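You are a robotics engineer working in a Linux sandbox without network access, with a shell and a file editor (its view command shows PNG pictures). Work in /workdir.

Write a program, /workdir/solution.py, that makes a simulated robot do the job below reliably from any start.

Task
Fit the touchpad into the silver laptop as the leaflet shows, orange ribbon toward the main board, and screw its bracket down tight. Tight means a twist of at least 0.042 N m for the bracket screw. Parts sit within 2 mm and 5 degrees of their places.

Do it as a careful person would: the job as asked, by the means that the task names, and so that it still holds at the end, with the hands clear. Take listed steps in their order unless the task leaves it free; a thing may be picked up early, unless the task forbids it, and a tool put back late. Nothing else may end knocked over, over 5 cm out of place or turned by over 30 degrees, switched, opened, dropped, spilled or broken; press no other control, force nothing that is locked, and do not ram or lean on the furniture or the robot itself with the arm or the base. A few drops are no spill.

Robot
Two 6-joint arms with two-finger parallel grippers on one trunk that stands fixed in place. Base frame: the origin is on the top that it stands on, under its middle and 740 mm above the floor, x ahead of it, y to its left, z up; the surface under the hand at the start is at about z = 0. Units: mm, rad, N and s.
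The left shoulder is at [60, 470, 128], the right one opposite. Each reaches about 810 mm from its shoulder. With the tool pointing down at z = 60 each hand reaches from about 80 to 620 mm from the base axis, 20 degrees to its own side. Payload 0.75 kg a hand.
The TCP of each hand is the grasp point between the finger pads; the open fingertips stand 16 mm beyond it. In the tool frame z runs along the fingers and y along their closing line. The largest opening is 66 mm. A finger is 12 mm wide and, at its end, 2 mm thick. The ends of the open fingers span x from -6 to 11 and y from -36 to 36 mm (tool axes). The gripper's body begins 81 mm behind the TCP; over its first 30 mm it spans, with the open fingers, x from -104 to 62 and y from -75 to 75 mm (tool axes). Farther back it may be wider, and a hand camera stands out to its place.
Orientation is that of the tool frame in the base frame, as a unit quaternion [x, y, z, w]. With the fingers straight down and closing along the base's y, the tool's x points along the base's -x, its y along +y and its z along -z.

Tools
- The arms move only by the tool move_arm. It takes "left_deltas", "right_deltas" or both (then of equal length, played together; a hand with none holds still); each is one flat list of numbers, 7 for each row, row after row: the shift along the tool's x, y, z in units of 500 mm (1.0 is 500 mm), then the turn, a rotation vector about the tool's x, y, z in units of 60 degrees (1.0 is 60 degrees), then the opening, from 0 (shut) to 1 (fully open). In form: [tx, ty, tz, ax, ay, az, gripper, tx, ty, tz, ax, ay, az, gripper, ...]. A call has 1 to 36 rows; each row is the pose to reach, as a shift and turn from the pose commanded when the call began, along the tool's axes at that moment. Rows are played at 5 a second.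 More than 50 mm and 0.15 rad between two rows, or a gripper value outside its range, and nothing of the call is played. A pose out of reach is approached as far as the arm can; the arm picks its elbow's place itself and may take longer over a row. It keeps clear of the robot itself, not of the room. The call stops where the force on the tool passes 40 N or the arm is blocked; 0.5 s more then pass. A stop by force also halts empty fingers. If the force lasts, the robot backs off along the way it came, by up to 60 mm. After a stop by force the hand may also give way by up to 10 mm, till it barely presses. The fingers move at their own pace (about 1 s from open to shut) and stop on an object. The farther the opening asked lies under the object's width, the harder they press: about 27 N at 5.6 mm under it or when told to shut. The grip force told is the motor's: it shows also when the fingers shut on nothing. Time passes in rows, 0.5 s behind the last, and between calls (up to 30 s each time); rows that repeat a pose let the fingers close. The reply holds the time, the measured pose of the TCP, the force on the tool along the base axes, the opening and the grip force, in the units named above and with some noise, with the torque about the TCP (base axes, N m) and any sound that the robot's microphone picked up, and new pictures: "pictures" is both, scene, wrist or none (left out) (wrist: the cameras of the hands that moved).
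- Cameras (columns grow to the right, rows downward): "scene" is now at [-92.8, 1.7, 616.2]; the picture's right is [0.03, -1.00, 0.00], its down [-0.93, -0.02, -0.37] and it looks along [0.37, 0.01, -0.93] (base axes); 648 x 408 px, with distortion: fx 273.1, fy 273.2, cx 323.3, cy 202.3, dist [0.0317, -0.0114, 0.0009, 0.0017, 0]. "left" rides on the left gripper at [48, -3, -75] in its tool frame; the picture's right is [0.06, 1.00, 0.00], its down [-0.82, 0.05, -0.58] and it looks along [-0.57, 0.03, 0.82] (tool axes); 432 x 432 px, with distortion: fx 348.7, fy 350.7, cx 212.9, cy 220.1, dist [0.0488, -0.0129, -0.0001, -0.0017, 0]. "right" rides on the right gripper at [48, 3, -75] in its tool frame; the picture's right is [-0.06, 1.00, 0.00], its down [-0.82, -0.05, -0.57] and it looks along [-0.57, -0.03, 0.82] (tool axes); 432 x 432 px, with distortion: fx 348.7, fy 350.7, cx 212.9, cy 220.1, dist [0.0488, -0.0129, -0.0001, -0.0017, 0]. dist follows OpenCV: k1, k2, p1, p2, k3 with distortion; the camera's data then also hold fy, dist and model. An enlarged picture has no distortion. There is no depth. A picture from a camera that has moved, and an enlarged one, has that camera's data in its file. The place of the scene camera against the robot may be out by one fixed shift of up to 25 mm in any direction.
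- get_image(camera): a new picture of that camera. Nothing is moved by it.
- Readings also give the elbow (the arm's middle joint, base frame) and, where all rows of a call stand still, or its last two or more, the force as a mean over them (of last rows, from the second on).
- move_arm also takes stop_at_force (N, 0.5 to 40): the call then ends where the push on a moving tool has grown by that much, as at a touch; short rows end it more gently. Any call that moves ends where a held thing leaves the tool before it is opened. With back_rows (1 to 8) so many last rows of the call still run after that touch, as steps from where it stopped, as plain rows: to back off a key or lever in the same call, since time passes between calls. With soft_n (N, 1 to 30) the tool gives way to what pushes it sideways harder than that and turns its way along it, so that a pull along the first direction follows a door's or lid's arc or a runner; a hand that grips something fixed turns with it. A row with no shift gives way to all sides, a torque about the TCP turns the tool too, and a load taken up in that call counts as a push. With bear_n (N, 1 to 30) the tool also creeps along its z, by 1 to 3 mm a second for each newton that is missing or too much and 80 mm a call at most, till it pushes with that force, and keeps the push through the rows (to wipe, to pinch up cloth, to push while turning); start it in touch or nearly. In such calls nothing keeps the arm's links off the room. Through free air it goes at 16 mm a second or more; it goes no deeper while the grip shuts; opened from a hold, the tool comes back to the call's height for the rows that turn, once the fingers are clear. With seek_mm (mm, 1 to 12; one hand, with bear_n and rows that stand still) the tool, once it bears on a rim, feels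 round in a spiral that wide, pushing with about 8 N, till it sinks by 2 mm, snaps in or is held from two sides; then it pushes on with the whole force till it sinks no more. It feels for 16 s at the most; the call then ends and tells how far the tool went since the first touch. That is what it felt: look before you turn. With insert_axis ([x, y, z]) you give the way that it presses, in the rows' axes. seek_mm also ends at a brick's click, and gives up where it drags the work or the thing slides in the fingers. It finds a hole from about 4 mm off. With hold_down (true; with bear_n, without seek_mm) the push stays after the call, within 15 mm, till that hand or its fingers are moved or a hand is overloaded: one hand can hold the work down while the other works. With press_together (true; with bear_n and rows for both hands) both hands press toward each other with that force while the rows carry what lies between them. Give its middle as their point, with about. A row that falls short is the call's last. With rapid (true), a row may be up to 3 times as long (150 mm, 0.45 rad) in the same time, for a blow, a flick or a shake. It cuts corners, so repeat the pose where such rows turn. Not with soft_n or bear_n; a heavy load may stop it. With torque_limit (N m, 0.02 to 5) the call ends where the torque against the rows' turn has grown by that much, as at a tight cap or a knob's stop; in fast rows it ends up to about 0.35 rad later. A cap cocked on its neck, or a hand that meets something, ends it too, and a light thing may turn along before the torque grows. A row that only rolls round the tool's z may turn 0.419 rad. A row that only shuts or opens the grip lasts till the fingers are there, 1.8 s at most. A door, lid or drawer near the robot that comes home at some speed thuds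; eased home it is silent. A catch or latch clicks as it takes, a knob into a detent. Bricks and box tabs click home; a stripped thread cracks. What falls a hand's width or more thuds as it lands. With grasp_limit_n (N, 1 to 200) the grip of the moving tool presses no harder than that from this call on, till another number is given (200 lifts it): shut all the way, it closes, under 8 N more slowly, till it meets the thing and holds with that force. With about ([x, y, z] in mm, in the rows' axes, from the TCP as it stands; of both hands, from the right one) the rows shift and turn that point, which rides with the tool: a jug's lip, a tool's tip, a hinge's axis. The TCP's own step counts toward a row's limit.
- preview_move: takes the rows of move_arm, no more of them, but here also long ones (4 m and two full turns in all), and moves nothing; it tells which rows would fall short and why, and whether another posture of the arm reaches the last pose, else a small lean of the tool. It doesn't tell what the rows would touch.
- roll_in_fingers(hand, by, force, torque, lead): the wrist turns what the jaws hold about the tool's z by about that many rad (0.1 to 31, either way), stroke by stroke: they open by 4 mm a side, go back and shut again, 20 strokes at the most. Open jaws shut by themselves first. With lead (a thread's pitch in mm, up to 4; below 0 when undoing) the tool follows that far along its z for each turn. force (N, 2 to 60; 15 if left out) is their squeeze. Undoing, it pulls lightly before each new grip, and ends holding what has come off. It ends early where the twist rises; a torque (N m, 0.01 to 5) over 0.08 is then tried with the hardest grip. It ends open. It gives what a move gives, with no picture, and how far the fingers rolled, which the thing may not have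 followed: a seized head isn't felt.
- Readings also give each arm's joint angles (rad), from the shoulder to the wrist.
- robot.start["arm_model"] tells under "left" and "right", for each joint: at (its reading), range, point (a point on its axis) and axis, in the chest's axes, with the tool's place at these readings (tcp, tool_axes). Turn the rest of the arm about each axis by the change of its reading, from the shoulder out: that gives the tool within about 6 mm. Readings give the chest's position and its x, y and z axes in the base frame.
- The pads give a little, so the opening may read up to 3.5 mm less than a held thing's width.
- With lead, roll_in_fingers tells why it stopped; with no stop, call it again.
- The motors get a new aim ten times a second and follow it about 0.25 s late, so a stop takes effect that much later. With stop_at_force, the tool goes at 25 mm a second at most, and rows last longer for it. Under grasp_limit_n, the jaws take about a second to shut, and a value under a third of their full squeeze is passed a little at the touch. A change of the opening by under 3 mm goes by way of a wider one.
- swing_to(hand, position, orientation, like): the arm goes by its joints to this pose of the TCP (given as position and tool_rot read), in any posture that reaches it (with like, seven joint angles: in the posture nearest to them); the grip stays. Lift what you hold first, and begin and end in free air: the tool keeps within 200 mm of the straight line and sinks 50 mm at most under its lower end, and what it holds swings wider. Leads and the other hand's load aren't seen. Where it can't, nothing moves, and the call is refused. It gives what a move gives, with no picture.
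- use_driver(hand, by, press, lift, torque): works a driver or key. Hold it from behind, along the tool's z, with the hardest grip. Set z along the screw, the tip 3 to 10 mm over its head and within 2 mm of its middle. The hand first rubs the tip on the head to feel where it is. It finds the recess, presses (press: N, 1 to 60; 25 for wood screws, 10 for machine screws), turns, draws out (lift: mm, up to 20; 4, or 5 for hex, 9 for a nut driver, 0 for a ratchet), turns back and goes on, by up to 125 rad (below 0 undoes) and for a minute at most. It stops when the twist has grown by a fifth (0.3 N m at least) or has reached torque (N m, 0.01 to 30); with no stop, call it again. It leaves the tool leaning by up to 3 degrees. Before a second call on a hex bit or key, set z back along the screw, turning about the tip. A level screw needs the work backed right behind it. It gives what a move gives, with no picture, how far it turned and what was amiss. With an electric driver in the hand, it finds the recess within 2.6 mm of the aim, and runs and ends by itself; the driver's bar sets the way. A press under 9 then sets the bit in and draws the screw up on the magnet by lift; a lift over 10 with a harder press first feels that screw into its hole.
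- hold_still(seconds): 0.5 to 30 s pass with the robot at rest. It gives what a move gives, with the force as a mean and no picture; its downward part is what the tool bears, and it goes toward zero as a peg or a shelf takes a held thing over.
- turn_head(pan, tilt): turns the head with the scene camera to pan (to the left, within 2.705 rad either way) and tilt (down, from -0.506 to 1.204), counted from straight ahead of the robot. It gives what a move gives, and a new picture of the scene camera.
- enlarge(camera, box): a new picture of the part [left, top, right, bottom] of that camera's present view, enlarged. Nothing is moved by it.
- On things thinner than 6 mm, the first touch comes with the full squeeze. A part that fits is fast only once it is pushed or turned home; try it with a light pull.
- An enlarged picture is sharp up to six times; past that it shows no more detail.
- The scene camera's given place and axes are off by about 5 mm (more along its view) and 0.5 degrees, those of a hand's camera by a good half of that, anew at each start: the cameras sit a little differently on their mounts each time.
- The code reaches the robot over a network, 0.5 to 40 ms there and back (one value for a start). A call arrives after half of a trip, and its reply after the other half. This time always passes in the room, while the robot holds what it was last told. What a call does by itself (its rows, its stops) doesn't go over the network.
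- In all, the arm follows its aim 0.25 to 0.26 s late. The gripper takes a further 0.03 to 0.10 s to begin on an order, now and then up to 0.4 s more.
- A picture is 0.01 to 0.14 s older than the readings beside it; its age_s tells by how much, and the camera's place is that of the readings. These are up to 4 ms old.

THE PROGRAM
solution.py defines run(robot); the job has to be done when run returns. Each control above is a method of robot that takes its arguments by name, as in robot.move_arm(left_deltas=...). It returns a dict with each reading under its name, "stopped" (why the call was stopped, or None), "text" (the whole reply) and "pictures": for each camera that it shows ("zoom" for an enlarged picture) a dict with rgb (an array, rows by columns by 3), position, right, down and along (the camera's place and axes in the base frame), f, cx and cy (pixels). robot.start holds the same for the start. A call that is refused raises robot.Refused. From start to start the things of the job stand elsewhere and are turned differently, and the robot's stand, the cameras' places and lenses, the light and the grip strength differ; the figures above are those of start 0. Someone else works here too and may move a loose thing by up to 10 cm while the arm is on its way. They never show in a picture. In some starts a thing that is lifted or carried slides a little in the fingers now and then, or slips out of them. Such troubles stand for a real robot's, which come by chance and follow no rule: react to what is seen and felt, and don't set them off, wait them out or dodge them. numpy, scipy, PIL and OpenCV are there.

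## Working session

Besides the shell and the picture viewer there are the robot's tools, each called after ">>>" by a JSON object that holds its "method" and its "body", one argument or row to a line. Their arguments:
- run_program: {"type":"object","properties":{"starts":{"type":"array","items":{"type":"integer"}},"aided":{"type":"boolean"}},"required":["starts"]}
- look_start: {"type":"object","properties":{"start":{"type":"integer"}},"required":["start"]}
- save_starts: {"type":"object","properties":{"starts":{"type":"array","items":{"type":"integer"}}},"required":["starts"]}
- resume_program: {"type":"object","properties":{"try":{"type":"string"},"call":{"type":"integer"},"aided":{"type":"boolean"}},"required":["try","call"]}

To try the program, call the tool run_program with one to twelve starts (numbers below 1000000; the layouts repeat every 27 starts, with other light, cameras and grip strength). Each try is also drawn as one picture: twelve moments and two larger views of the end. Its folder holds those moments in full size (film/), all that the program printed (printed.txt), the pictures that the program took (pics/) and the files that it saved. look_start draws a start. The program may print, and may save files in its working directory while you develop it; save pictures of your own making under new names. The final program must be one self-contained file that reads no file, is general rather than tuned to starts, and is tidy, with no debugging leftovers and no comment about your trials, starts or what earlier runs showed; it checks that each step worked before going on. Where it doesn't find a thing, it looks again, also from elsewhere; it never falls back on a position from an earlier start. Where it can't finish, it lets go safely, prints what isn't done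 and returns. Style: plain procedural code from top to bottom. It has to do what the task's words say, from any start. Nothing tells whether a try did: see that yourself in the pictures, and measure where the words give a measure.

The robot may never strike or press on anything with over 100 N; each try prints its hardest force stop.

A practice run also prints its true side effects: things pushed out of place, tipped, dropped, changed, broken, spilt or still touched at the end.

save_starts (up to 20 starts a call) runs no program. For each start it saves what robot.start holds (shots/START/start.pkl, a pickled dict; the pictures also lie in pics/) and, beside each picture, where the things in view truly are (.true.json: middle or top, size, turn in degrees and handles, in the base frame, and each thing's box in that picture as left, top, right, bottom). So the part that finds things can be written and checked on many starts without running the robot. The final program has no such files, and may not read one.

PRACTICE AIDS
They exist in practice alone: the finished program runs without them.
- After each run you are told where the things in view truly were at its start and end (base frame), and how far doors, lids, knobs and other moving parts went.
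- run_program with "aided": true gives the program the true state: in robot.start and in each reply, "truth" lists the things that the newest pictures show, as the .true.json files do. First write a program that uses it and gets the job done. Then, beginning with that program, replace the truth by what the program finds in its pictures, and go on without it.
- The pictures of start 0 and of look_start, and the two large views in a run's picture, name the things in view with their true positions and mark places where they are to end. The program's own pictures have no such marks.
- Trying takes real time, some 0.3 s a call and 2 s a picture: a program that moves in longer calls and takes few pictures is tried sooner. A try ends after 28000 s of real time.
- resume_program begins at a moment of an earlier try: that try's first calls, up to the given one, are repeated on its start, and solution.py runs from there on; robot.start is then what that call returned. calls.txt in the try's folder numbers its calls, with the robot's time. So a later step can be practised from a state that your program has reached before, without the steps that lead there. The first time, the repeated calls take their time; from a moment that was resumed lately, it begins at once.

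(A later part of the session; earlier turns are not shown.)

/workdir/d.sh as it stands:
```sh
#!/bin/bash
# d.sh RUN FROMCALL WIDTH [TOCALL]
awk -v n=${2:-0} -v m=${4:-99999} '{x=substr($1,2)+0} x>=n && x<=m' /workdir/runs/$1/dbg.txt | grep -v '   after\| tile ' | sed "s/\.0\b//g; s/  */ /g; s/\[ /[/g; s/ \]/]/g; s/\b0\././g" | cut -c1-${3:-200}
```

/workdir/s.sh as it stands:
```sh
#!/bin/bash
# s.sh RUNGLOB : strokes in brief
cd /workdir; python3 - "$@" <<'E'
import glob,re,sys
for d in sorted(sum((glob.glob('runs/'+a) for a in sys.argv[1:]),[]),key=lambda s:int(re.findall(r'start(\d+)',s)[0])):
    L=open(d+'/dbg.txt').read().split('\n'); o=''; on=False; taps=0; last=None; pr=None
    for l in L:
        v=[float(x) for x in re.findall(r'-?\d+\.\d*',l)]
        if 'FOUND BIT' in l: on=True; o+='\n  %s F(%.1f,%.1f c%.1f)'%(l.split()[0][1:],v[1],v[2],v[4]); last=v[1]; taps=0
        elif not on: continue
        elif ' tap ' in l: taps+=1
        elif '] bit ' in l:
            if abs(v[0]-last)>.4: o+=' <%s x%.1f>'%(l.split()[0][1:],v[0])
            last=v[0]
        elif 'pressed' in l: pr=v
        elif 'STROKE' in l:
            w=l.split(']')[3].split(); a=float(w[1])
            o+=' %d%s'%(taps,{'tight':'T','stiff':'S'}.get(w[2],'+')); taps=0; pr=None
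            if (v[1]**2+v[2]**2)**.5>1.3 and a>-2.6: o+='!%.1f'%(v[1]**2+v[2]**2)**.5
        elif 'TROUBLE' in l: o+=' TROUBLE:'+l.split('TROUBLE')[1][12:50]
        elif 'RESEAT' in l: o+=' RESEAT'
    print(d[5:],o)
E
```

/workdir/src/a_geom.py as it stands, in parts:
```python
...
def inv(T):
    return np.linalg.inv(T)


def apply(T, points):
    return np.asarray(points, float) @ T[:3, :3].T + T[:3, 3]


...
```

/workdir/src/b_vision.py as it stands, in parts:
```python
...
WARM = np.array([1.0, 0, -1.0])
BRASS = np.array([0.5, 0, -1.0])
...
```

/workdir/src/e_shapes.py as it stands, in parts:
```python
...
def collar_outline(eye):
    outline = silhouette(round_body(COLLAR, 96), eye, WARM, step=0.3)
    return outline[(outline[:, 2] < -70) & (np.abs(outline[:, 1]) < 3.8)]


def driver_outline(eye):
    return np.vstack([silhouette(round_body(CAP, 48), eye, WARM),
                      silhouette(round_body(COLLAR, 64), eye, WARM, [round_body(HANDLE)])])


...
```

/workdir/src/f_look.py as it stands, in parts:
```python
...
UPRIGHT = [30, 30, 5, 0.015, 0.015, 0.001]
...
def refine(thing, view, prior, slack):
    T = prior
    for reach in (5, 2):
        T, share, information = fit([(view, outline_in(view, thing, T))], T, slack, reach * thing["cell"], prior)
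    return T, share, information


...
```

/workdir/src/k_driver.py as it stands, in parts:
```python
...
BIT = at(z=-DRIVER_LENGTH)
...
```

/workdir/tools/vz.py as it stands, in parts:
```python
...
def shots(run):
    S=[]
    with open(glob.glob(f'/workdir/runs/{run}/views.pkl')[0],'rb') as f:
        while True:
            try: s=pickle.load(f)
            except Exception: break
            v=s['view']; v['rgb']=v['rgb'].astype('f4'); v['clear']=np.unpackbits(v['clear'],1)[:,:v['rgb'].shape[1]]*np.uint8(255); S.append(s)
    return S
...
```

View /tmp/a.png

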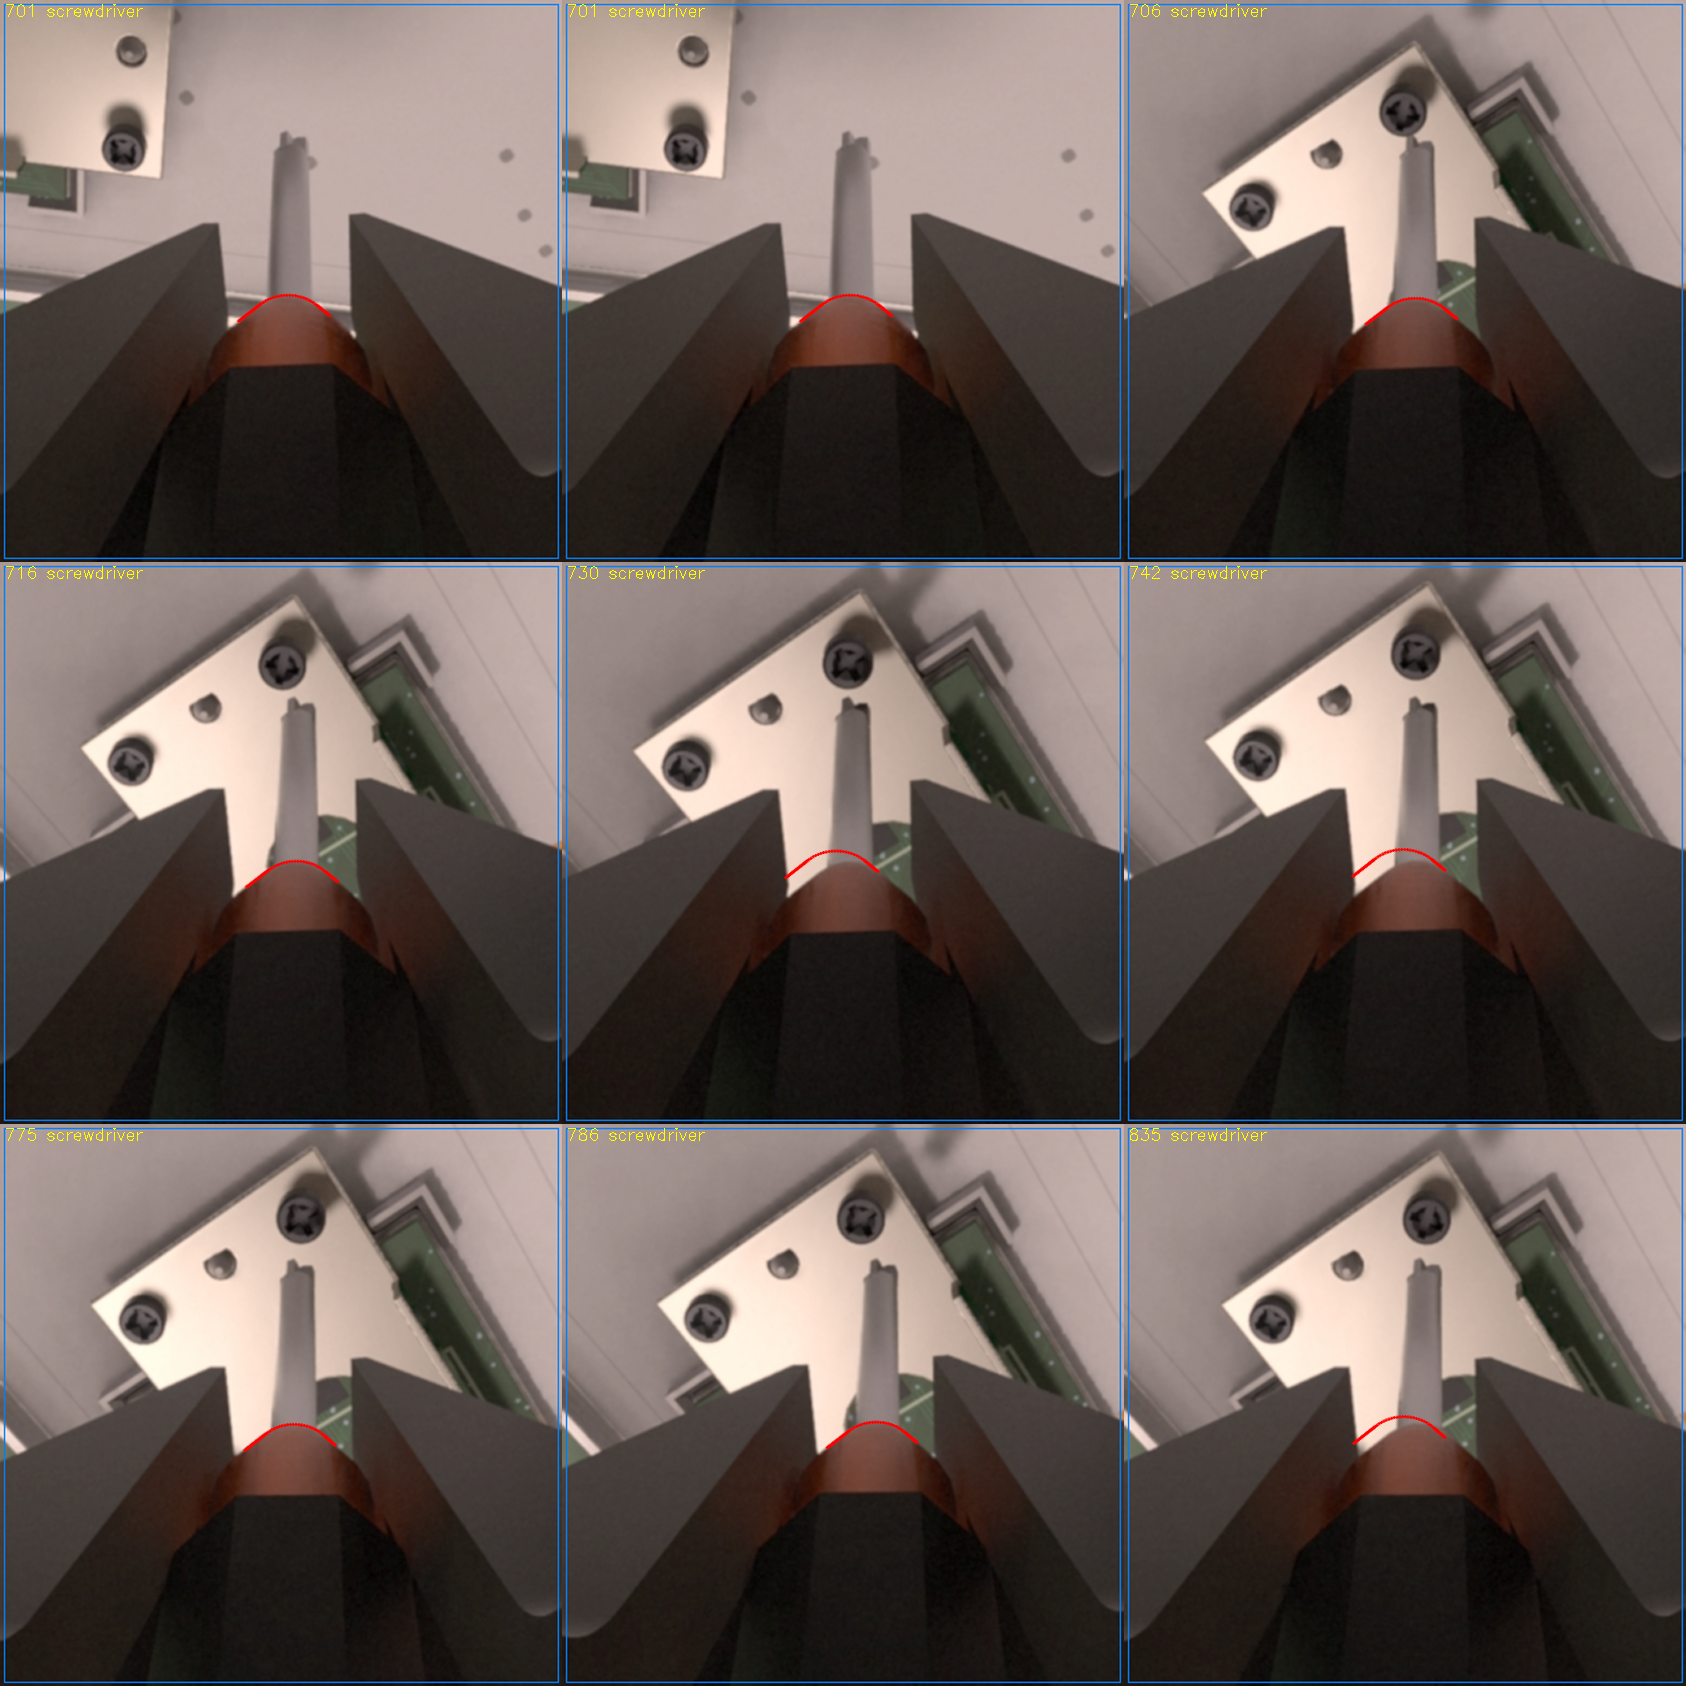

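```bash
cd /workdir; ls runs | awk -F_ '{print $1}' | uniq -c | tail -20 | tr '\n' ' '; ls runs/*/views.pkl | wc -l; df -h . | tail -1; cat src/e_shapes.py; cat > /tmp/c1.py <<'E'
import sys; sys.path.insert(0,'/workdir')
from tools.vz import *
import os
mixes={'warm':WARM,'a':np.array([1,-1.4,0]),'b':np.array([1,-.7,-.7]),'c':np.array([.7,-.5,-.5]),'brass':BRASS,'d':np.array([1,-1.2,0]),'e':np.array([1,-.6,-.6])}
out={}
for d in sorted(glob.glob('/workdir/runs/081_*')+glob.glob('/workdir/runs/073_*')):
    S=[s for s in shots(os.path.basename(d)) if s['name']=='screwdriver' and s['items'][0][0][:,2].max()<-60]
    seen=set(); S=[s for s in S if s['n'] not in seen and not seen.add(s['n'])][::2]
    R=[]
    for s in S:
        o,T=s['items'][0]; r=[]
        for k,m in mixes.items():
            def ol(eye,m=m):
                o=collar_outline(eye); o[:,9:12]=m; return o
            th=dict(outline=ol,cell=1.0)
            T2,sh,_=refine(th,s['view'],T,[0.01, 0.01, 0.01, 0.1, 0.1, 0.001])
            r.append(np.r_[sh,apply(inv(T@BIT),(T2@BIT)[:3,3])[:2]])
        R.append(r)
    R=np.array(R); out[d]=R
    print(os.path.basename(d),len(R),' | '.join('%s %.2f %.2f dx%.2f(%.2f)'%(k,R[:,i,0].min(),np.median(R[:,i,0]),np.median(R[:,i,1]),R[:,i,1].std()) for i,k in enumerate(mixes)),flush=True)
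E
timeout 560 python3 /tmp/c1.py
```

```text
     10 062      10 063       1 064       1 065      12 066       1 067      12 068       1 069       1 070       1 071       1 072      12 073       6 074       1 075       1 076       1 077       1 078       1 079       1 080      12 081 180
/dev/vda        252G   21G   61G  26% /
# ---------------------------------------------------------------- the shapes of the things
#
# Each thing's x runs along it, and its y toward the main board where it belongs in the laptop. Its origin is the
# middle of its top face; the seat's is the middle of its floor.

POSTS = [(-58, -14.05), (58, 14.05), (-58, 14.05), (58, -14.05)]
POST_TOP = 4.55
RACK_HOLES = [32.2 * k for k in (-1.5, -0.5, 0.5, 1.5)]
RACK_TO_HEAD = 8.8
SCREW_LENGTH = 8.2
HEAD_HEIGHT = 3.8
DRIVER_LENGTH = 136.0
TUBE_TOP = 38.0

# Round bodies, as (height, radius) pairs.
CAP = [(-14, 8.0), (-12, 8.5), (-3, 8.5), (0, 6.0)]
HANDLE = [(-67, 9.7), (-14, 9.7)]
COLLAR = [(-86, 3.8), (-78, 6.77), (-67, 6.95)]
SHAFT = [(6, 2.15), (50, 2.15)]
BLADE = [(0, 1.28), (1.4, 2.15), (6, 2.15)]
FOOT = [(-8, 33.8), (0, 33.8)]
TUBE = [(0, 12), (90, 12)]


def round_body(profile, count=32):
    return np.vstack([circle(0, 0, z, radius, ANY, count=count)[:, :3] for z, radius in profile])


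def laptop_outline():
    """What stays in sight of the laptop when the parts are in: the ribbon's lead and the main board's edge."""
    return np.vstack([rectangle(-6, 6, 29.55, 58, 0.2, WARM),
                      line((-90, 58.08, 0.2), (-8, 58.08, 0.2), -LIGHT, step=3),
                      line((8, 58.08, 0.2), (90, 58.08, 0.2), -LIGHT, step=3)])


def posts_outline():
    return np.vstack([laptop_outline()] + [circle(x, y, POST_TOP, 4.15, WARM, POST_TOP) for x, y in POSTS])


def seat_outline():
    return np.vstack([posts_outline(), rectangle(-48, 48, -27, 27, 0, -LIGHT, cut=9.2)])


def pad_outline():
    board = np.vstack([rectangle(-47.5, 47.5, -26.5, 26.5, 0, GREEN, cut=2.1),
                       rectangle(-28.55, 40.28, -21.54, 21.32, 0, LIGHT, cut=1.1),
                       rectangle(-27.69, 39.42, -20.68, 20.46, 0, -LIGHT, cut=1.1)])
    ribbon = [line((-9.1, 26, 0.2), (-9.1, 22, 0.2), WARM, step=0.7),
              line((9.1, 22, 0.2), (9.1, 26, 0.2), WARM, step=0.7),
              line((8, 26.6, 0.2), (-8, 26.6, 0.2), WARM, step=0.7),
              line((-10, 14.37, 0.2), (10, 14.37, 0.2), LIGHT, step=0.7)]
    return np.vstack([board[(np.abs(board[:, 0]) > 13) | (board[:, 1] < 0)], *ribbon])


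def bracket_outline(colour, posts=POSTS):
    ends = rectangle(-64, 64, -20, 20, 0, colour, 1.2)
    windows = [circle(x, 0, 0, 9.13, colour, 1.2, 36, True) for x in (-26, 0, 26)]
    holes = [circle(x, y, 0, 2.0, colour, 1.2, 16, True) for x, y in posts]
    return np.vstack([ends[np.abs(ends[:, 0]) > 46], *windows, *holes])


def hole_outline():
    """The brass post, as it shows through a hole of the bracket."""
    return circle(0, 0, -0.4, 2.2, -BRASS, 0.5, 48, True)


def rack_outline(screws):
    heads = [moved(head_outline(24), at(x, 0, RACK_TO_HEAD)) for x in screws]
    return np.vstack([rectangle(-65, 65, -20, 20, 0, WARM, 9), *heads])


def head_outline(count=48):
    return circle(0, 0, -0.7, 3.38, -LIGHT, HEAD_HEIGHT - 0.7, count)


def rim_outline(width, colour):
    """The middle of that half of a head's rim where a hand's camera doesn't see the head's mirroring wall."""
    outline = circle(0, 0, -0.9, 3.45, colour, count=192)
    return outline[(outline[:, 0] > -0.2) & (np.abs(outline[:, 1]) < width / 2)]


def collar_outline(eye):
    outline = silhouette(round_body(COLLAR, 96), eye, WARM, step=0.3)
    return outline[(outline[:, 2] < -70) & (np.abs(outline[:, 1]) < 3.8)]


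def driver_outline(eye):
    return np.vstack([silhouette(round_body(CAP, 48), eye, WARM),
                      silhouette(round_body(COLLAR, 64), eye, WARM, [round_body(HANDLE)])])


def bit_outline(eye):
    """The two crossed blades and the shaft above them, about the screwdriver's end."""
    blade = np.vstack([box(radius, 0.46, z, z) for z, radius in BLADE])
    bodies = [blade, blade[:, [1, 0, 2]], round_body(SHAFT)]
    outline = np.vstack([silhouette(body, eye, -LIGHT, bodies[:k] + bodies[k + 1:], step)
                         for k, (body, step) in enumerate(zip(bodies, (0.15, 0.15, 1)))])
    return outline[outline[:, 2] < 20]


def stand_outline(eye):
    return silhouette(round_body(FOOT, 64), eye, -GREEN, [round_body(TUBE)], 3)


def socket_outline():
    return circle(0, 0, 0, 2.65, -LIGHT, count=48)


def finger_outline(width):
    """The edges of both fingers, about the point between their tips."""
    edges = [((8.52, -0.14, -0.11), (-1.2, -0.14, -0.03), (0, -1, 0.3)),
             ((-1.55, -0.14, -0.03), (-11.73, 2.6, -30), (-1, -1, 0)),
             ((8.52, -0.14, -0.11), (8.52, 1.43, -0.11), (1, 0, 0)),
             ((8.52, 1.43, -0.11), (12.47, 10.39, -20), (1, 0, 0))]
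    finger = []
    for a, b, out in edges:
        finger.append(line(a, b, -LIGHT, step=0.7))
        finger[-1][:, 6:9] = out
    finger = np.vstack(finger)
    finger[:, 1] += width / 2
    return np.vstack([finger, finger * np.r_[np.tile((1, -1, 1), 3), np.ones(4)]])


def finger_body(width, side):
    corners = np.array([(-1.6, -0.2, 0), (8.6, -0.2, 0), (8.6, 1.5, 0), (-1.6, 1.5, 0),
                        (-27, 6, -75), (24, 6, -75), (24, 36, -75), (-27, 36, -75)])
    return (corners + (0, width / 2, 0)) * (1, side, 1)


def box(x, y, z0, z1):
    return np.array([(i * x, j * y, z) for i in (-1, 1) for j in (-1, 1) for z in (z0, z1)], float)


073_start62 19 warm 1.00 1.00 dx0.00(0.00) | a 0.91 0.94 dx-0.04(0.03) | b 0.88 0.94 dx-0.04(0.03) | c 0.88 0.94 dx-0.04(0.03) | brass 0.24 0.92 dx-0.06(0.46) | d 0.95 0.98 dx-0.04(0.02) | e 0.92 0.98 dx-0.04(0.02)
073_start63 23 warm 0.97 1.00 dx-0.00(0.00) | a 0.84 0.95 dx-0.04(0.02) | b 0.86 0.97 dx-0.03(0.02) | c 0.86 0.97 dx-0.03(0.02) | brass 0.81 0.95 dx-0.04(0.02) | d 0.95 1.00 dx-0.03(0.01) | e 0.95 1.00 dx-0.03(0.01)
073_start64 20 warm 0.97 1.00 dx-0.00(0.00) | a 0.87 0.97 dx-0.05(0.04) | b 0.87 0.98 dx-0.04(0.05) | c 0.85 0.97 dx-0.04(0.05) | brass 0.38 0.93 dx-0.07(0.40) | d 0.95 1.00 dx-0.04(0.02) | e 0.95 1.00 dx-0.03(0.02)
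073_start65 18 warm 0.97 1.00 dx-0.00(0.01) | a 0.83 0.94 dx-0.04(0.03) | b 0.83 0.94 dx-0.04(0.04) | c 0.83 0.94 dx-0.04(0.04) | brass 0.22 0.92 dx-0.05(0.71) | d 0.92 0.98 dx-0.03(0.02) | e 0.92 0.96 dx-0.03(0.02)
073_start66 17 warm 0.95 1.00 dx0.00(0.00) | a 0.88 0.95 dx-0.04(0.03) | b 0.88 0.95 dx-0.03(0.03) | c 0.88 0.95 dx-0.03(0.03) | brass 0.14 0.89 dx-0.06(0.74) | d 0.93 0.98 dx-0.04(0.02) | e 0.93 1.00 dx-0.03(0.02)
073_start67 18 warm 0.80 0.94 dx0.00(0.01) | a 0.92 0.97 dx-0.13(0.05) | b 0.91 0.98 dx-0.12(0.05) | c 0.91 0.97 dx-0.12(0.05) | brass 0.73 0.95 dx-0.12(0.07) | d 0.95 0.99 dx-0.11(0.04) | e 0.94 1.00 dx-0.10(0.04)
073_start68 17 warm 0.84 1.00 dx0.00(0.01) | a 0.94 0.95 dx-0.06(0.04) | b 0.92 0.95 dx-0.05(0.04) | c 0.92 0.95 dx-0.05(0.04) | brass 0.19 0.94 dx-0.07(0.51) | d 0.95 1.00 dx-0.06(0.03) | e 0.95 1.00 dx-0.05(0.03)
073_start69 18 warm 0.88 0.99 dx-0.00(0.00) | a 0.92 0.97 dx-0.07(0.03) | b 0.87 0.97 dx-0.06(0.03) | c 0.83 0.97 dx-0.06(0.03) | brass 0.80 0.92 dx-0.06(0.04) | d 0.97 1.00 dx-0.07(0.03) | e 0.92 1.00 dx-0.06(0.03)
073_start70 26 warm 0.97 1.00 dx-0.00(0.00) | a 0.88 0.95 dx-0.04(0.01) | b 0.87 0.95 dx-0.04(0.01) | c 0.87 0.95 dx-0.04(0.01) | brass 0.80 0.93 dx-0.04(0.02) | d 0.93 1.00 dx-0.04(0.01) | e 0.90 1.00 dx-0.03(0.01)
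073_start71 18 warm 0.95 1.00 dx0.00(0.01) | a 0.88 0.95 dx-0.03(0.02) | b 0.86 0.96 dx-0.03(0.03) | c 0.88 0.96 dx-0.03(0.03) | brass 0.32 0.93 dx-0.06(0.66) | d 0.89 0.98 dx-0.04(0.01) | e 0.95 0.98 dx-0.02(0.02)
073_start79 17 warm 0.96 1.00 dx0.00(0.00) | a 0.86 0.96 dx-0.02(0.04) | b 0.86 0.96 dx-0.01(0.04) | c 0.86 0.96 dx-0.02(0.04) | brass 0.32 0.91 dx-0.08(0.58) | d 0.95 1.00 dx-0.03(0.03) | e 0.95 1.00 dx-0.01(0.03)
073_start80 20 warm 0.73 1.00 dx0.00(0.01) | a 0.86 0.96 dx-0.05(0.03) | b 0.86 0.98 dx-0.04(0.03) | c 0.86 0.96 dx-0.04(0.03) | brass 0.77 0.92 dx-0.04(0.03) | d 0.95 1.00 dx-0.04(0.03) | e 0.96 1.00 dx-0.04(0.03)
081_start78 17 warm 0.90 1.00 dx0.00(0.01) | a 0.95 0.98 dx-0.06(0.04) | b 0.94 1.00 dx-0.05(0.04) | c 0.94 1.00 dx-0.05(0.04) | brass 0.35 0.95 dx-0.05(0.48) | d 0.95 1.00 dx-0.05(0.03) | e 0.95 1.00 dx-0.04(0.03)
081_start81 28 warm 0.83 1.00 dx-0.00(0.01) | a 0.68 0.98 dx-0.04(0.02) | b 0.70 1.00 dx-0.03(0.02) | c 0.68 1.00 dx-0.03(0.02) | brass 0.67 0.95 dx-0.04(0.03) | d 0.73 1.00 dx-0.03(0.02) | e 0.75 1.00 dx-0.02(0.02)
081_start82 19 warm 0.95 1.00 dx0.00(0.00) | a 0.90 0.97 dx-0.05(0.02) | b 0.90 0.95 dx-0.04(0.01) | c 0.90 0.95 dx-0.04(0.02) | brass 0.85 0.94 dx-0.05(0.02) | d 0.95 1.00 dx-0.04(0.02) | e 0.94 1.00 dx-0.04(0.01)
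081_start83 17 warm 0.95 1.00 dx-0.00(0.00) | a 0.84 0.95 dx-0.04(0.03) | b 0.86 0.95 dx-0.03(0.03) | c 0.82 0.95 dx-0.03(0.03) | brass 0.75 0.91 dx-0.02(0.04) | d 0.95 0.98 dx-0.03(0.02) | e 0.95 0.98 dx-0.03(0.02)
081_start84 19 warm 0.80 0.89 dx-0.01(0.01) | a 0.95 0.98 dx-0.15(0.08) | b 0.95 1.00 dx-0.13(0.08) | c 0.95 1.00 dx-0.13(0.08) | brass 0.40 0.93 dx-0.18(0.37) | d 0.96 1.00 dx-0.15(0.07) | e 0.96 1.00 dx-0.14(0.07)
081_start85 19 warm 1.00 1.00 dx-0.00(0.00) | a 0.92 0.97 dx-0.05(0.02) | b 0.92 0.97 dx-0.04(0.02) | c 0.92 0.97 dx-0.04(0.02) | brass 0.87 0.92 dx-0.03(0.02) | d 0.93 1.00 dx-0.04(0.02) | e 0.93 1.00 dx-0.04(0.01)
081_start86 19 warm 0.94 1.00 dx0.00(0.01) | a 0.91 0.96 dx-0.04(0.04) | b 0.84 0.96 dx-0.03(0.05) | c 0.84 0.96 dx-0.03(0.06) | brass 0.24 0.91 dx-0.06(0.65) | d 0.96 1.00 dx-0.03(0.02) | e 0.87 1.00 dx-0.02(0.03)
081_start87 26 warm 0.18 0.75 dx0.00(0.50) | a 0.90 0.98 dx-0.03(0.67) | b 0.88 0.98 dx-0.02(0.67) | c 0.88 0.97 dx-0.02(0.67) | brass 0.78 0.90 dx-0.01(0.68) | d 0.97 1.00 dx-0.03(0.67) | e 0.95 1.00 dx-0.02(0.67)
081_start88 17 warm 0.92 1.00 dx-0.00(0.00) | a 0.92 0.97 dx-0.04(0.03) | b 0.92 0.97 dx-0.04(0.02) | c 0.90 0.97 dx-0.04(0.02) | brass 0.84 0.94 dx-0.03(0.03) | d 0.94 1.00 dx-0.03(0.02) | e 0.94 1.00 dx-0.03(0.02)
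081_start89 18 warm 0.86 1.00 dx0.00(0.01) | a 0.91 0.97 dx-0.08(0.04) | b 0.91 0.97 dx-0.08(0.04) | c 0.91 0.97 dx-0.08(0.04) | brass 0.88 0.93 dx-0.08(0.04) | d 0.95 1.00 dx-0.07(0.04) | e 0.95 1.00 dx-0.07(0.04)
081_start90 17 warm 0.95 1.00 dx-0.00(0.01) | a 0.87 0.98 dx-0.06(0.05) | b 0.82 0.98 dx-0.05(0.05) | c 0.82 0.96 dx-0.06(0.05) | brass 0.71 0.93 dx-0.06(0.05) | d 0.95 1.00 dx-0.06(0.04) | e 0.89 1.00 dx-0.05(0.04)
081_start91 18 warm 0.83 0.98 dx0.00(0.01) | a 0.83 0.96 dx-0.08(0.03) | b 0.83 0.98 dx-0.07(0.03) | c 0.83 0.98 dx-0.07(0.03) | brass 0.81 0.92 dx-0.07(0.04) | d 0.90 1.00 dx-0.08(0.03) | e 0.92 1.00 dx-0.07(0.03)
```

```bash
cd /workdir; python3 - <<'E'
from tools.ed import *
import inspect
print(inspect.getsource(sub)); print(inspect.getsource(redef))
E
cat > /tmp/c2.py <<'E'
import sys; sys.path.insert(0,'/workdir')
from tools.vz import *
import os
mixes={'warm':WARM,'d':np.array([1,-1.2,0]),'e':np.array([1,-.6,-.6])}
for d in sorted(glob.glob('/workdir/runs/081_*')+glob.glob('/workdir/runs/073_*')+glob.glob('/workdir/runs/068_*')):
    S=[s for s in shots(os.path.basename(d)) if s['name']=='screwdriver' and s['items'][0][0][:,2].max()>-60]
    R=[]
    for s in S:
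        o,T=s['items'][0]; r=[]
        for k,m in mixes.items():
            def ol(eye,m=m):
                o=driver_outline(eye); o[:,9:12]=m; return o
            th=dict(outline=ol,cell=.6)
            T2,sh,_=refine(th,s['view'],T,UPRIGHT)
            r.append(np.r_[sh,(T2-T)[:3,3]])
        R.append(r)
    R=np.array(R)
    if len(R): print(os.path.basename(d),len(R),' | '.join('%s %s d%.2f'%(k,np.round(R[:3,i,0],2),np.abs(R[:,i,1:3]).max()) for i,k in enumerate(mixes)),flush=True)
E
timeout 500 python3 /tmp/c2.py
```

```text
def sub(f,*pairs):
    f='/workdir/src/'+f if not f.startswith('/') else f
    s=open(f).read()
    for a,b in zip(pairs[::2],pairs[1::2]):
        assert s.count(a)==1,(s.count(a),a)
        s=s.replace(a,b)
    open(f,'w').write(s)

def redef(f,name,text):
    import re
    f='/workdir/src/'+f; s=open(f).read(); a=s.index('def '+name+'(')
    m=re.search(r'\n(?=[^\s)])',s[a:]); b=a+m.end() if m else len(s)
    open(f,'w').write(s[:a]+(text.strip('\n')+'\n\n\n' if text else '')+s[b:])

068_start47 3 warm [1.   0.92 0.99] d0.08 | d [0.67 0.8  0.77] d0.16 | e [0.84 0.91 0.84] d0.14
068_start48 3 warm [1. 1. 1.] d0.09 | d [0.84 0.94 0.79] d0.17 | e [0.94 0.96 0.94] d0.17
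068_start49 3 warm [1.   0.96 1.  ] d0.03 | d [0.76 0.81 0.83] d0.11 | e [0.86 0.91 0.91] d0.08
068_start53 3 warm [0.96 0.78 0.99] d0.06 | d [0.74 0.82 0.73] d0.29 | e [0.81 0.81 0.77] d0.16
068_start54 6 warm [1. 1. 1.] d0.06 | d [0.83 0.94 0.79] d0.17 | e [0.89 0.96 0.9 ] d0.11
068_start55 3 warm [1.   0.82 1.  ] d0.04 | d [0.76 0.79 0.8 ] d0.12 | e [0.87 0.81 0.93] d0.08
068_start56 6 warm [1.   0.98 1.  ] d0.08 | d [0.73 0.87 0.84] d0.12 | e [0.83 0.9  0.89] d0.08
068_start57 3 warm [1. 1. 1.] d0.03 | d [0.79 0.92 0.79] d0.11 | e [0.86 0.92 0.87] d0.08
068_start58 3 warm [1.   0.98 1.  ] d0.03 | d [0.77 0.87 0.73] d0.11 | e [0.81 0.95 0.83] d0.05
068_start59 3 warm [1. 1. 1.] d0.04 | d [0.76 0.93 0.83] d0.18 | e [0.89 0.94 0.86] d0.09
068_start60 3 warm [1. 1. 1.] d0.02 | d [0.76 0.92 0.79] d0.09 | e [0.84 0.95 0.8 ] d0.04
068_start61 3 warm [1.   0.77 1.  ] d0.12 | d [0.81 0.84 0.77] d0.11 | e [0.89 0.73 0.87] d0.15
073_start62 3 warm [1.   0.99 1.  ] d0.04 | d [0.79 0.85 0.77] d0.11 | e [0.89 0.93 0.84] d0.06
073_start63 12 warm [1.   0.98 1.  ] d0.03 | d [0.8  0.91 0.81] d0.18 | e [0.84 0.94 0.89] d0.15
073_start64 3 warm [1.  0.8 1. ] d0.09 | d [0.67 0.82 0.73] d0.14 | e [0.86 0.74 0.86] d0.11
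073_start65 3 warm [1.   0.99 1.  ] d0.05 | d [0.5  0.85 0.49] d1.77 | e [0.89 0.92 0.79] d0.14
073_start66 3 warm [0.99 0.97 1.  ] d0.02 | d [0.74 0.85 0.69] d0.15 | e [0.86 0.93 0.84] d0.11
073_start67 3 warm [1.   0.96 1.  ] d0.01 | d [0.8  0.9  0.83] d0.08 | e [0.89 0.9  0.87] d0.05
073_start68 3 warm [1. 1. 1.] d0.07 | d [0.86 0.97 0.81] d0.16 | e [0.91 0.97 0.91] d0.09
073_start69 3 warm [0.99 0.92 1.  ] d0.03 | d [0.71 0.92 0.79] d0.17 | e [0.83 0.89 0.89] d0.11
073_start70 12 warm [1. 1. 1.] d0.11 | d [0.74 0.92 0.8 ] d0.16 | e [0.84 0.96 0.89] d0.11
073_start71 3 warm [1.   0.97 1.  ] d0.07 | d [0.6  0.87 0.61] d0.48 | e [0.71 0.92 0.8 ] d0.07
073_start79 3 warm [1.   0.96 1.  ] d0.02 | d [0.74 0.89 0.89] d0.12 | e [0.86 0.94 0.87] d0.08
073_start80 3 warm [0.99 0.99 1.  ] d0.07 | d [0.77 0.94 0.83] d0.09 | e [0.91 0.97 0.76] d0.11
081_start78 3 warm [1.   0.8  0.97] d0.12 | d [0.71 0.86 0.77] d0.16 | e [0.81 0.82 0.84] d0.06
081_start81 24 warm [1.   0.86 1.  ] d0.23 | d [0.76 0.86 0.76] d0.23 | e [0.84 0.87 0.9 ] d0.26
081_start82 3 warm [1.   0.94 1.  ] d0.08 | d [0.71 0.85 0.73] d0.06 | e [0.89 0.85 0.81] d0.11
081_start83 3 warm [0.99 0.99 1.  ] d0.04 | d [0.77 0.91 0.79] d0.12 | e [0.86 0.93 0.9 ] d0.06
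081_start84 3 warm [1.   0.85 1.  ] d0.07 | d [0.79 0.79 0.91] d0.07 | e [0.87 0.83 0.96] d0.06
081_start85 3 warm [1.   0.97 1.  ] d0.03 | d [0.73 0.93 0.66] d0.05 | e [0.89 0.96 0.76] d0.10
081_start86 3 warm [1.   0.97 1.  ] d0.03 | d [0.81 0.8  0.69] d0.16 | e [0.84 0.89 0.8 ] d0.06
081_start87 6 warm [1.   0.99 1.  ] d0.11 | d [0.87 0.96 0.84] d0.09 | e [0.94 0.98 0.96] d0.10
081_start88 3 warm [1.   0.84 1.  ] d0.07 | d [0.77 0.8  0.43] d1.79 | e [0.8  0.84 0.84] d0.06
081_start89 3 warm [1.   0.98 1.  ] d0.06 | d [0.81 0.95 0.84] d0.10 | e [0.94 0.96 0.83] d0.04
081_start90 3 warm [1. 1. 1.] d0.11 | d [0.77 0.9  0.86] d0.09 | e [0.84 0.92 0.96] d0.10
081_start91 3 warm [1.   0.67 1.  ] d0.07 | d [0.73 0.84 0.74] d0.32 | e [0.81 0.67 0.83] d0.15
```

```bash
cd /workdir; ./s.sh 081_start81; ./d.sh 081_start81 400 200 | grep 'twist\|STROKE\|turned\|TROUBLE\|STEP\|FOUND' | head -120
```

```text
081_start81 
  362 F(-0.1,0.5 c0.6) 8+ 1+ 1+ 2+ 1+ 1+ <423 x2.1> TROUBLE: the screwdriver slid in the fingers <429 x3.4>
  429 F(3.5,0.5 c0.5) RESEAT <478 x1.4>
  478 F(1.1,0.3 c0.5) 8T
  530 F(1.3,0.2 c0.6) 8+ 1+ 1+ 2+ 2+ 1+ 1T <631 x3.8>
  631 F(3.9,0.1 c0.5) RESEAT <678 x2.1> <678 x1.7>
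  678 F(1.7,1.4 c0.6) 7+!1.6 TROUBLE: the bit came out of the screw's head <699 x3.9>
  699 F(3.9,1.4 c0.5) RESEAT <745 x1.0> <745 x0.6>
  745 F(0.6,0.7 c0.7) 8+ 1+ 1+ 1+ 1+ 1T <836 x3.5>
  836 F(3.6,0.9 c0.5) RESEAT <887 x1.5>
  887 F(1.1,0.1 c0.6) 8+ 1+ 1+ 1+ 1+ 1+ 1+ 1T!1.7 TROUBLE: the bit came out of the screw's head <991 x3.0>
  991 F(3.0,-0.1 c0.5) RESEAT <1038 x2.4>
  1038 F(2.1,0.6 c0.5) 8T!2.2 TROUBLE: the bit came out of the screw's head <1077 x4.0>
  1077 F(4.1,-0.6 c0.4) RESEAT <1126 x5.2> <1126 x3.7>
  1126 F(3.7,2.5 c2.2) RESEAT
  1175 F(3.7,-0.0 c0.4) 7T
  1214 F(3.9,-1.5 c0.4)
[402 518s] STROKE 4.47 [.09 .01] 1.63 [.9 5.6 11.2] .34 2.79 free .01 12.3 [125, 88, 15] y-25 t0
[410 532s] STROKE 4.03 [.22 -.27] 2.64 [.5 8.3 14.3] .38 2.8 free 0 12.3 [125, 88, 15] y17 t0
[418 550s] STROKE 3.58 [.38 -.11] .94 [-.1 -.5 11.1] .54 .5 free 0 12.3 [125, 88, 14] y-163 t0
[423 556s] TROUBLE drive_screw the screwdriver slid in the fingers
[429 561s] FOUND BIT 1 [3.5 .46 43.47] [.54 -.38 -92.5]
[478 620s] FOUND BIT 1 [1.1 .34 43.49] [.54 -.27 -92.5]
[494 656s] turned .21 [.6 1.6 .2] [125, 88, 14] y44 t0
[504 667s] twist .44 .081 8 [-.9 -10.7 7.9] [125, 88, 14] y31 t0
[513 676s] twist .71 .077 8 [-.7 -10.3 8.8] [125, 88, 14] y15 t0
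[522 686s] twist .96 .091 8 [-.2 -4.2 8.6] [125, 88, 14] y2 t0
[522 686s] STROKE 3.5 [.34 .05] .95 [-.2 -4.2 8.6] .25 .96 tight .26 12.3 [125, 88, 14] y2 t0
[523 687s] STEP tighten screw 2 931
[530 698s] FOUND BIT 1 [1.31 .17 43.49] [.63 -.32 -92.5]
[545 728s] STROKE 5.54 [.61 .01] 4.01 [.7 1. 13.6] .17 2.79 free -.04 12.3 [153, -28, 16] y-158 t0
[553 742s] STROKE 5.09 [.58 -.05] 2.38 [.8 1.1 14.6] .19 2.79 free .04 12.3 [153, -28, 16] y-114 t0
[561 756s] STROKE 4.65 [.21 .09] 3.33 [.9 .7 15.4] .04 2.79 free 0 12.3 [153, -28, 15] y-73 t0
[570 773s] STROKE 4.2 [.76 -.04] 1.5 [1. -.2 14.2] .26 2.8 free -.01 12.3 [153, -28, 15] y-25 t0
[579 790s] STROKE 3.76 [.32 -.08] 2.51 [. -2.4 17.8] .25 2.8 free -.01 12.3 [153, -28, 15] y17 t0
[587 808s] STROKE 3.31 [.19 .19] 1.02 [.7 1.5 11.3] .5 .5 free .05 12.3 [153, -28, 14] y-162 t0
[595 825s] turned .29 [-.1 -1.8 -.6] [153, -28, 14] y36 t0
[605 836s] twist .52 .062 8 [.8 .1 9.1] [153, -28, 14] y22 t0
[614 845s] twist .78 .085 8 [.4 -3.7 8.3] [153, -28, 14] y8 t0
[623 854s] twist 1.03 .152 8 [1.5 2.1 14.2] [153, -28, 14] y-3 t0
[623 854s] STROKE 3.05 [1.1 .13] .68 [1.5 2.1 14.2] .5 1.03 tight .24 12 [153, -28, 14] y-3 t0
[624 856s] STEP tighten screw 3 1186
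[631 868s] FOUND BIT 1 [3.89 .15 43.46] [.5 -.17 -92.5]
[678 922s] FOUND BIT 1 [1.72 1.44 43.48] [.55 -1.31 -92.49]
[692 951s] STROKE 6.26 [.84 -1.39] 4.55 [-1.9 -16.1 7.4] .92 2.8 free .02 12 [153, 88, 16] y-133 t0
[692 951s] TROUBLE drive_screw the bit came out of the screw's head
[699 967s] FOUND BIT 1 [3.92 1.35 43.44] [.46 -1.28 -92.49]
[745 1021s] FOUND BIT 1 [.56 .69 43.49] [.65 -.91 -92.5]
[760 1051s] STROKE 5.33 [.35 .02] 2.6 [-1.2 -5.9 9.1] .5 2.79 free -.02 12.6 [153, 88, 16] y-108 t0
[768 1065s] STROKE 4.89 [.33 -.17] 3.44 [-.4 .2 13.1] .54 2.79 free -.02 12.3 [153, 88, 15] y-68 t0
[776 1081s] STROKE 4.44 [.8 -.48] 1.5 [.8 4.7 13.3] .62 2.8 free .02 12.3 [153, 88, 15] y-21 t0
[784 1095s] STROKE 4 [.03 -.2] 2.41 [.1 -.8 13.9] .73 2.8 free .03 12.3 [153, 88, 15] y21 t0
[792 1113s] STROKE 3.55 [.66 .05] .83 [.9 5.1 13.7] .45 .5 free .01 12.3 [153, 88, 14] y-163 t0
[800 1131s] turned .36 [-1.4 -3.6 -1.5] [153, 88, 14] y35 t0
[810 1142s] twist .58 .073 8 [-1.7 -10.5 8.5] [153, 88, 14] y23 t0
[819 1151s] twist .85 .116 8 [-1.8 -12.2 7.6] [153, 88, 14] y8 t0
[828 1161s] twist 1.09 .110 8 [-1.6 -9.4 8.8] [153, 88, 14] y-6 t0
[828 1161s] STROKE 3.1 [.62 .4] .54 [-1.6 -9.4 8.8] .57 1.09 tight .28 12.3 [153, 88, 14] y-6 t0
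[829 1162s] STEP tighten screw 4 1726
[836 1173s] FOUND BIT 1 [3.6 .94 43.46] [.5 -.92 -92.49]
[887 1233s] FOUND BIT 1 [1.15 .07 43.49] [.57 -.23 -92.5]
[901 1263s] STROKE 5.75 [.02 .1] 4.28 [.3 1.7 15.9] .25 2.8 free -.02 12.3 [125, -28, 16] y-159 t0
[909 1276s] STROKE 5.3 [.41 .16] 2.4 [.8 .7 14.1] .25 2.79 free .04 12.3 [125, -28, 16] y-109 t0
[917 1290s] STROKE 4.86 [.26 -.05] 3.22 [.8 1.9 15.] .16 2.79 free -.05 12.3 [125, -28, 15] y-69 t0
[925 1304s] STROKE 4.41 [.74 .03] 1.57 [.9 -.9 13.3] .24 2.79 free -.04 12.3 [125, -28, 15] y-22 t0
[933 1318s] STROKE 3.96 [.36 -.3] 2.57 [.7 -4.4 13.6] .24 2.79 free .02 12.3 [125, -28, 15] y20 t0
[941 1336s] STROKE 3.52 [-.36 .18] 1.01 [1.4 1.9 11.5] .57 .5 free -.02 12.3 [125, -28, 14] y-158 t0
[949 1354s] STROKE 3.07 [.07 -.16] .71 [1.1 3.2 12.6] .65 .5 free .13 12.3 [125, -28, 14] y29 t0
[957 1365s] turned -2.61 [.2 -2.4 -1.6] [125, -28, 14] y26 t0
[967 1376s] twist -2.4 .065 8 [-.5 -.1 9.9] [125, -28, 14] y14 t0
[976 1385s] twist -2.12 .116 8 [-.1 . 10.1] [125, -28, 14] y1 t0
[985 1395s] twist -1.87 .143 8 [-.9 -1. 10.2] [125, -28, 14] y-10 t0
[985 1395s] STROKE 3.05 [-1.66 -.16] .52 [-.9 -1. 10.2] .25 -1.87 tight .32 12 [125, -28, 14] y-10 t0
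[985 1395s] TROUBLE drive_screw the bit came out of the screw's head
[991 1398s] FOUND BIT 1 [3.02 -.12 43.47] [.49 .07 -92.5]
[1038 1453s] FOUND BIT 1 [2.08 .57 43.48] [.5 -.51 -92.5]
[1052 1484s] turned -1.85 [.3 -2.2 -1.1] [125, -31, 14] y-11 t0
[1062 1494s] twist -1.64 .181 8 [-.1 -.2 10.4] [125, -31, 14] y-17 t0
[1071 1504s] twist -1.36 .168 8 [.8 .3 9.8] [125, -31, 14] y-25 t0
[1071 1504s] STROKE 3.22 [-2.13 -.53] .74 [.8 .3 9.8] .36 -1.36 tight .38 12 [125, -31, 14] y-25 t0
[1071 1504s] TROUBLE drive_screw the bit came out of the screw's head
[1077 1509s] FOUND BIT 1 [4.1 -.62 43.45] [.44 .47 -92.5]
[1126 1564s] FOUND BIT 1 [3.73 2.52 43.4] [2.23 -2.08 -92.51]
[1175 1622s] FOUND BIT 1 [3.68 -.02 43.45] [.36 .12 -92.51]
[1188 1652s] turned -1.39 [.6 -1.6 -2.4] [126, -34, 14] y-25 t0
[1198 1663s] twist -1.18 .155 8 [.6 1.7 8.9] [126, -34, 14] y-32 t0
[1207 1672s] twist -.89 .198 8 [1.1 2.6 11.8] [126, -34, 14] y-34 t0
[1207 1672s] STROKE 3.14 [-.93 -.49] .6 [1.1 2.6 11.8] .94 -.89 tight .31 12 [126, -34, 14] y-34 t0
[1208 1674s] STEP put the screwdriver back 2586
[1214 1679s] FOUND BIT 1 [3.85 -1.53 43.43] [.44 1.37 -92.49]
[1237 1711s] STEP take the hands clear 2637
```

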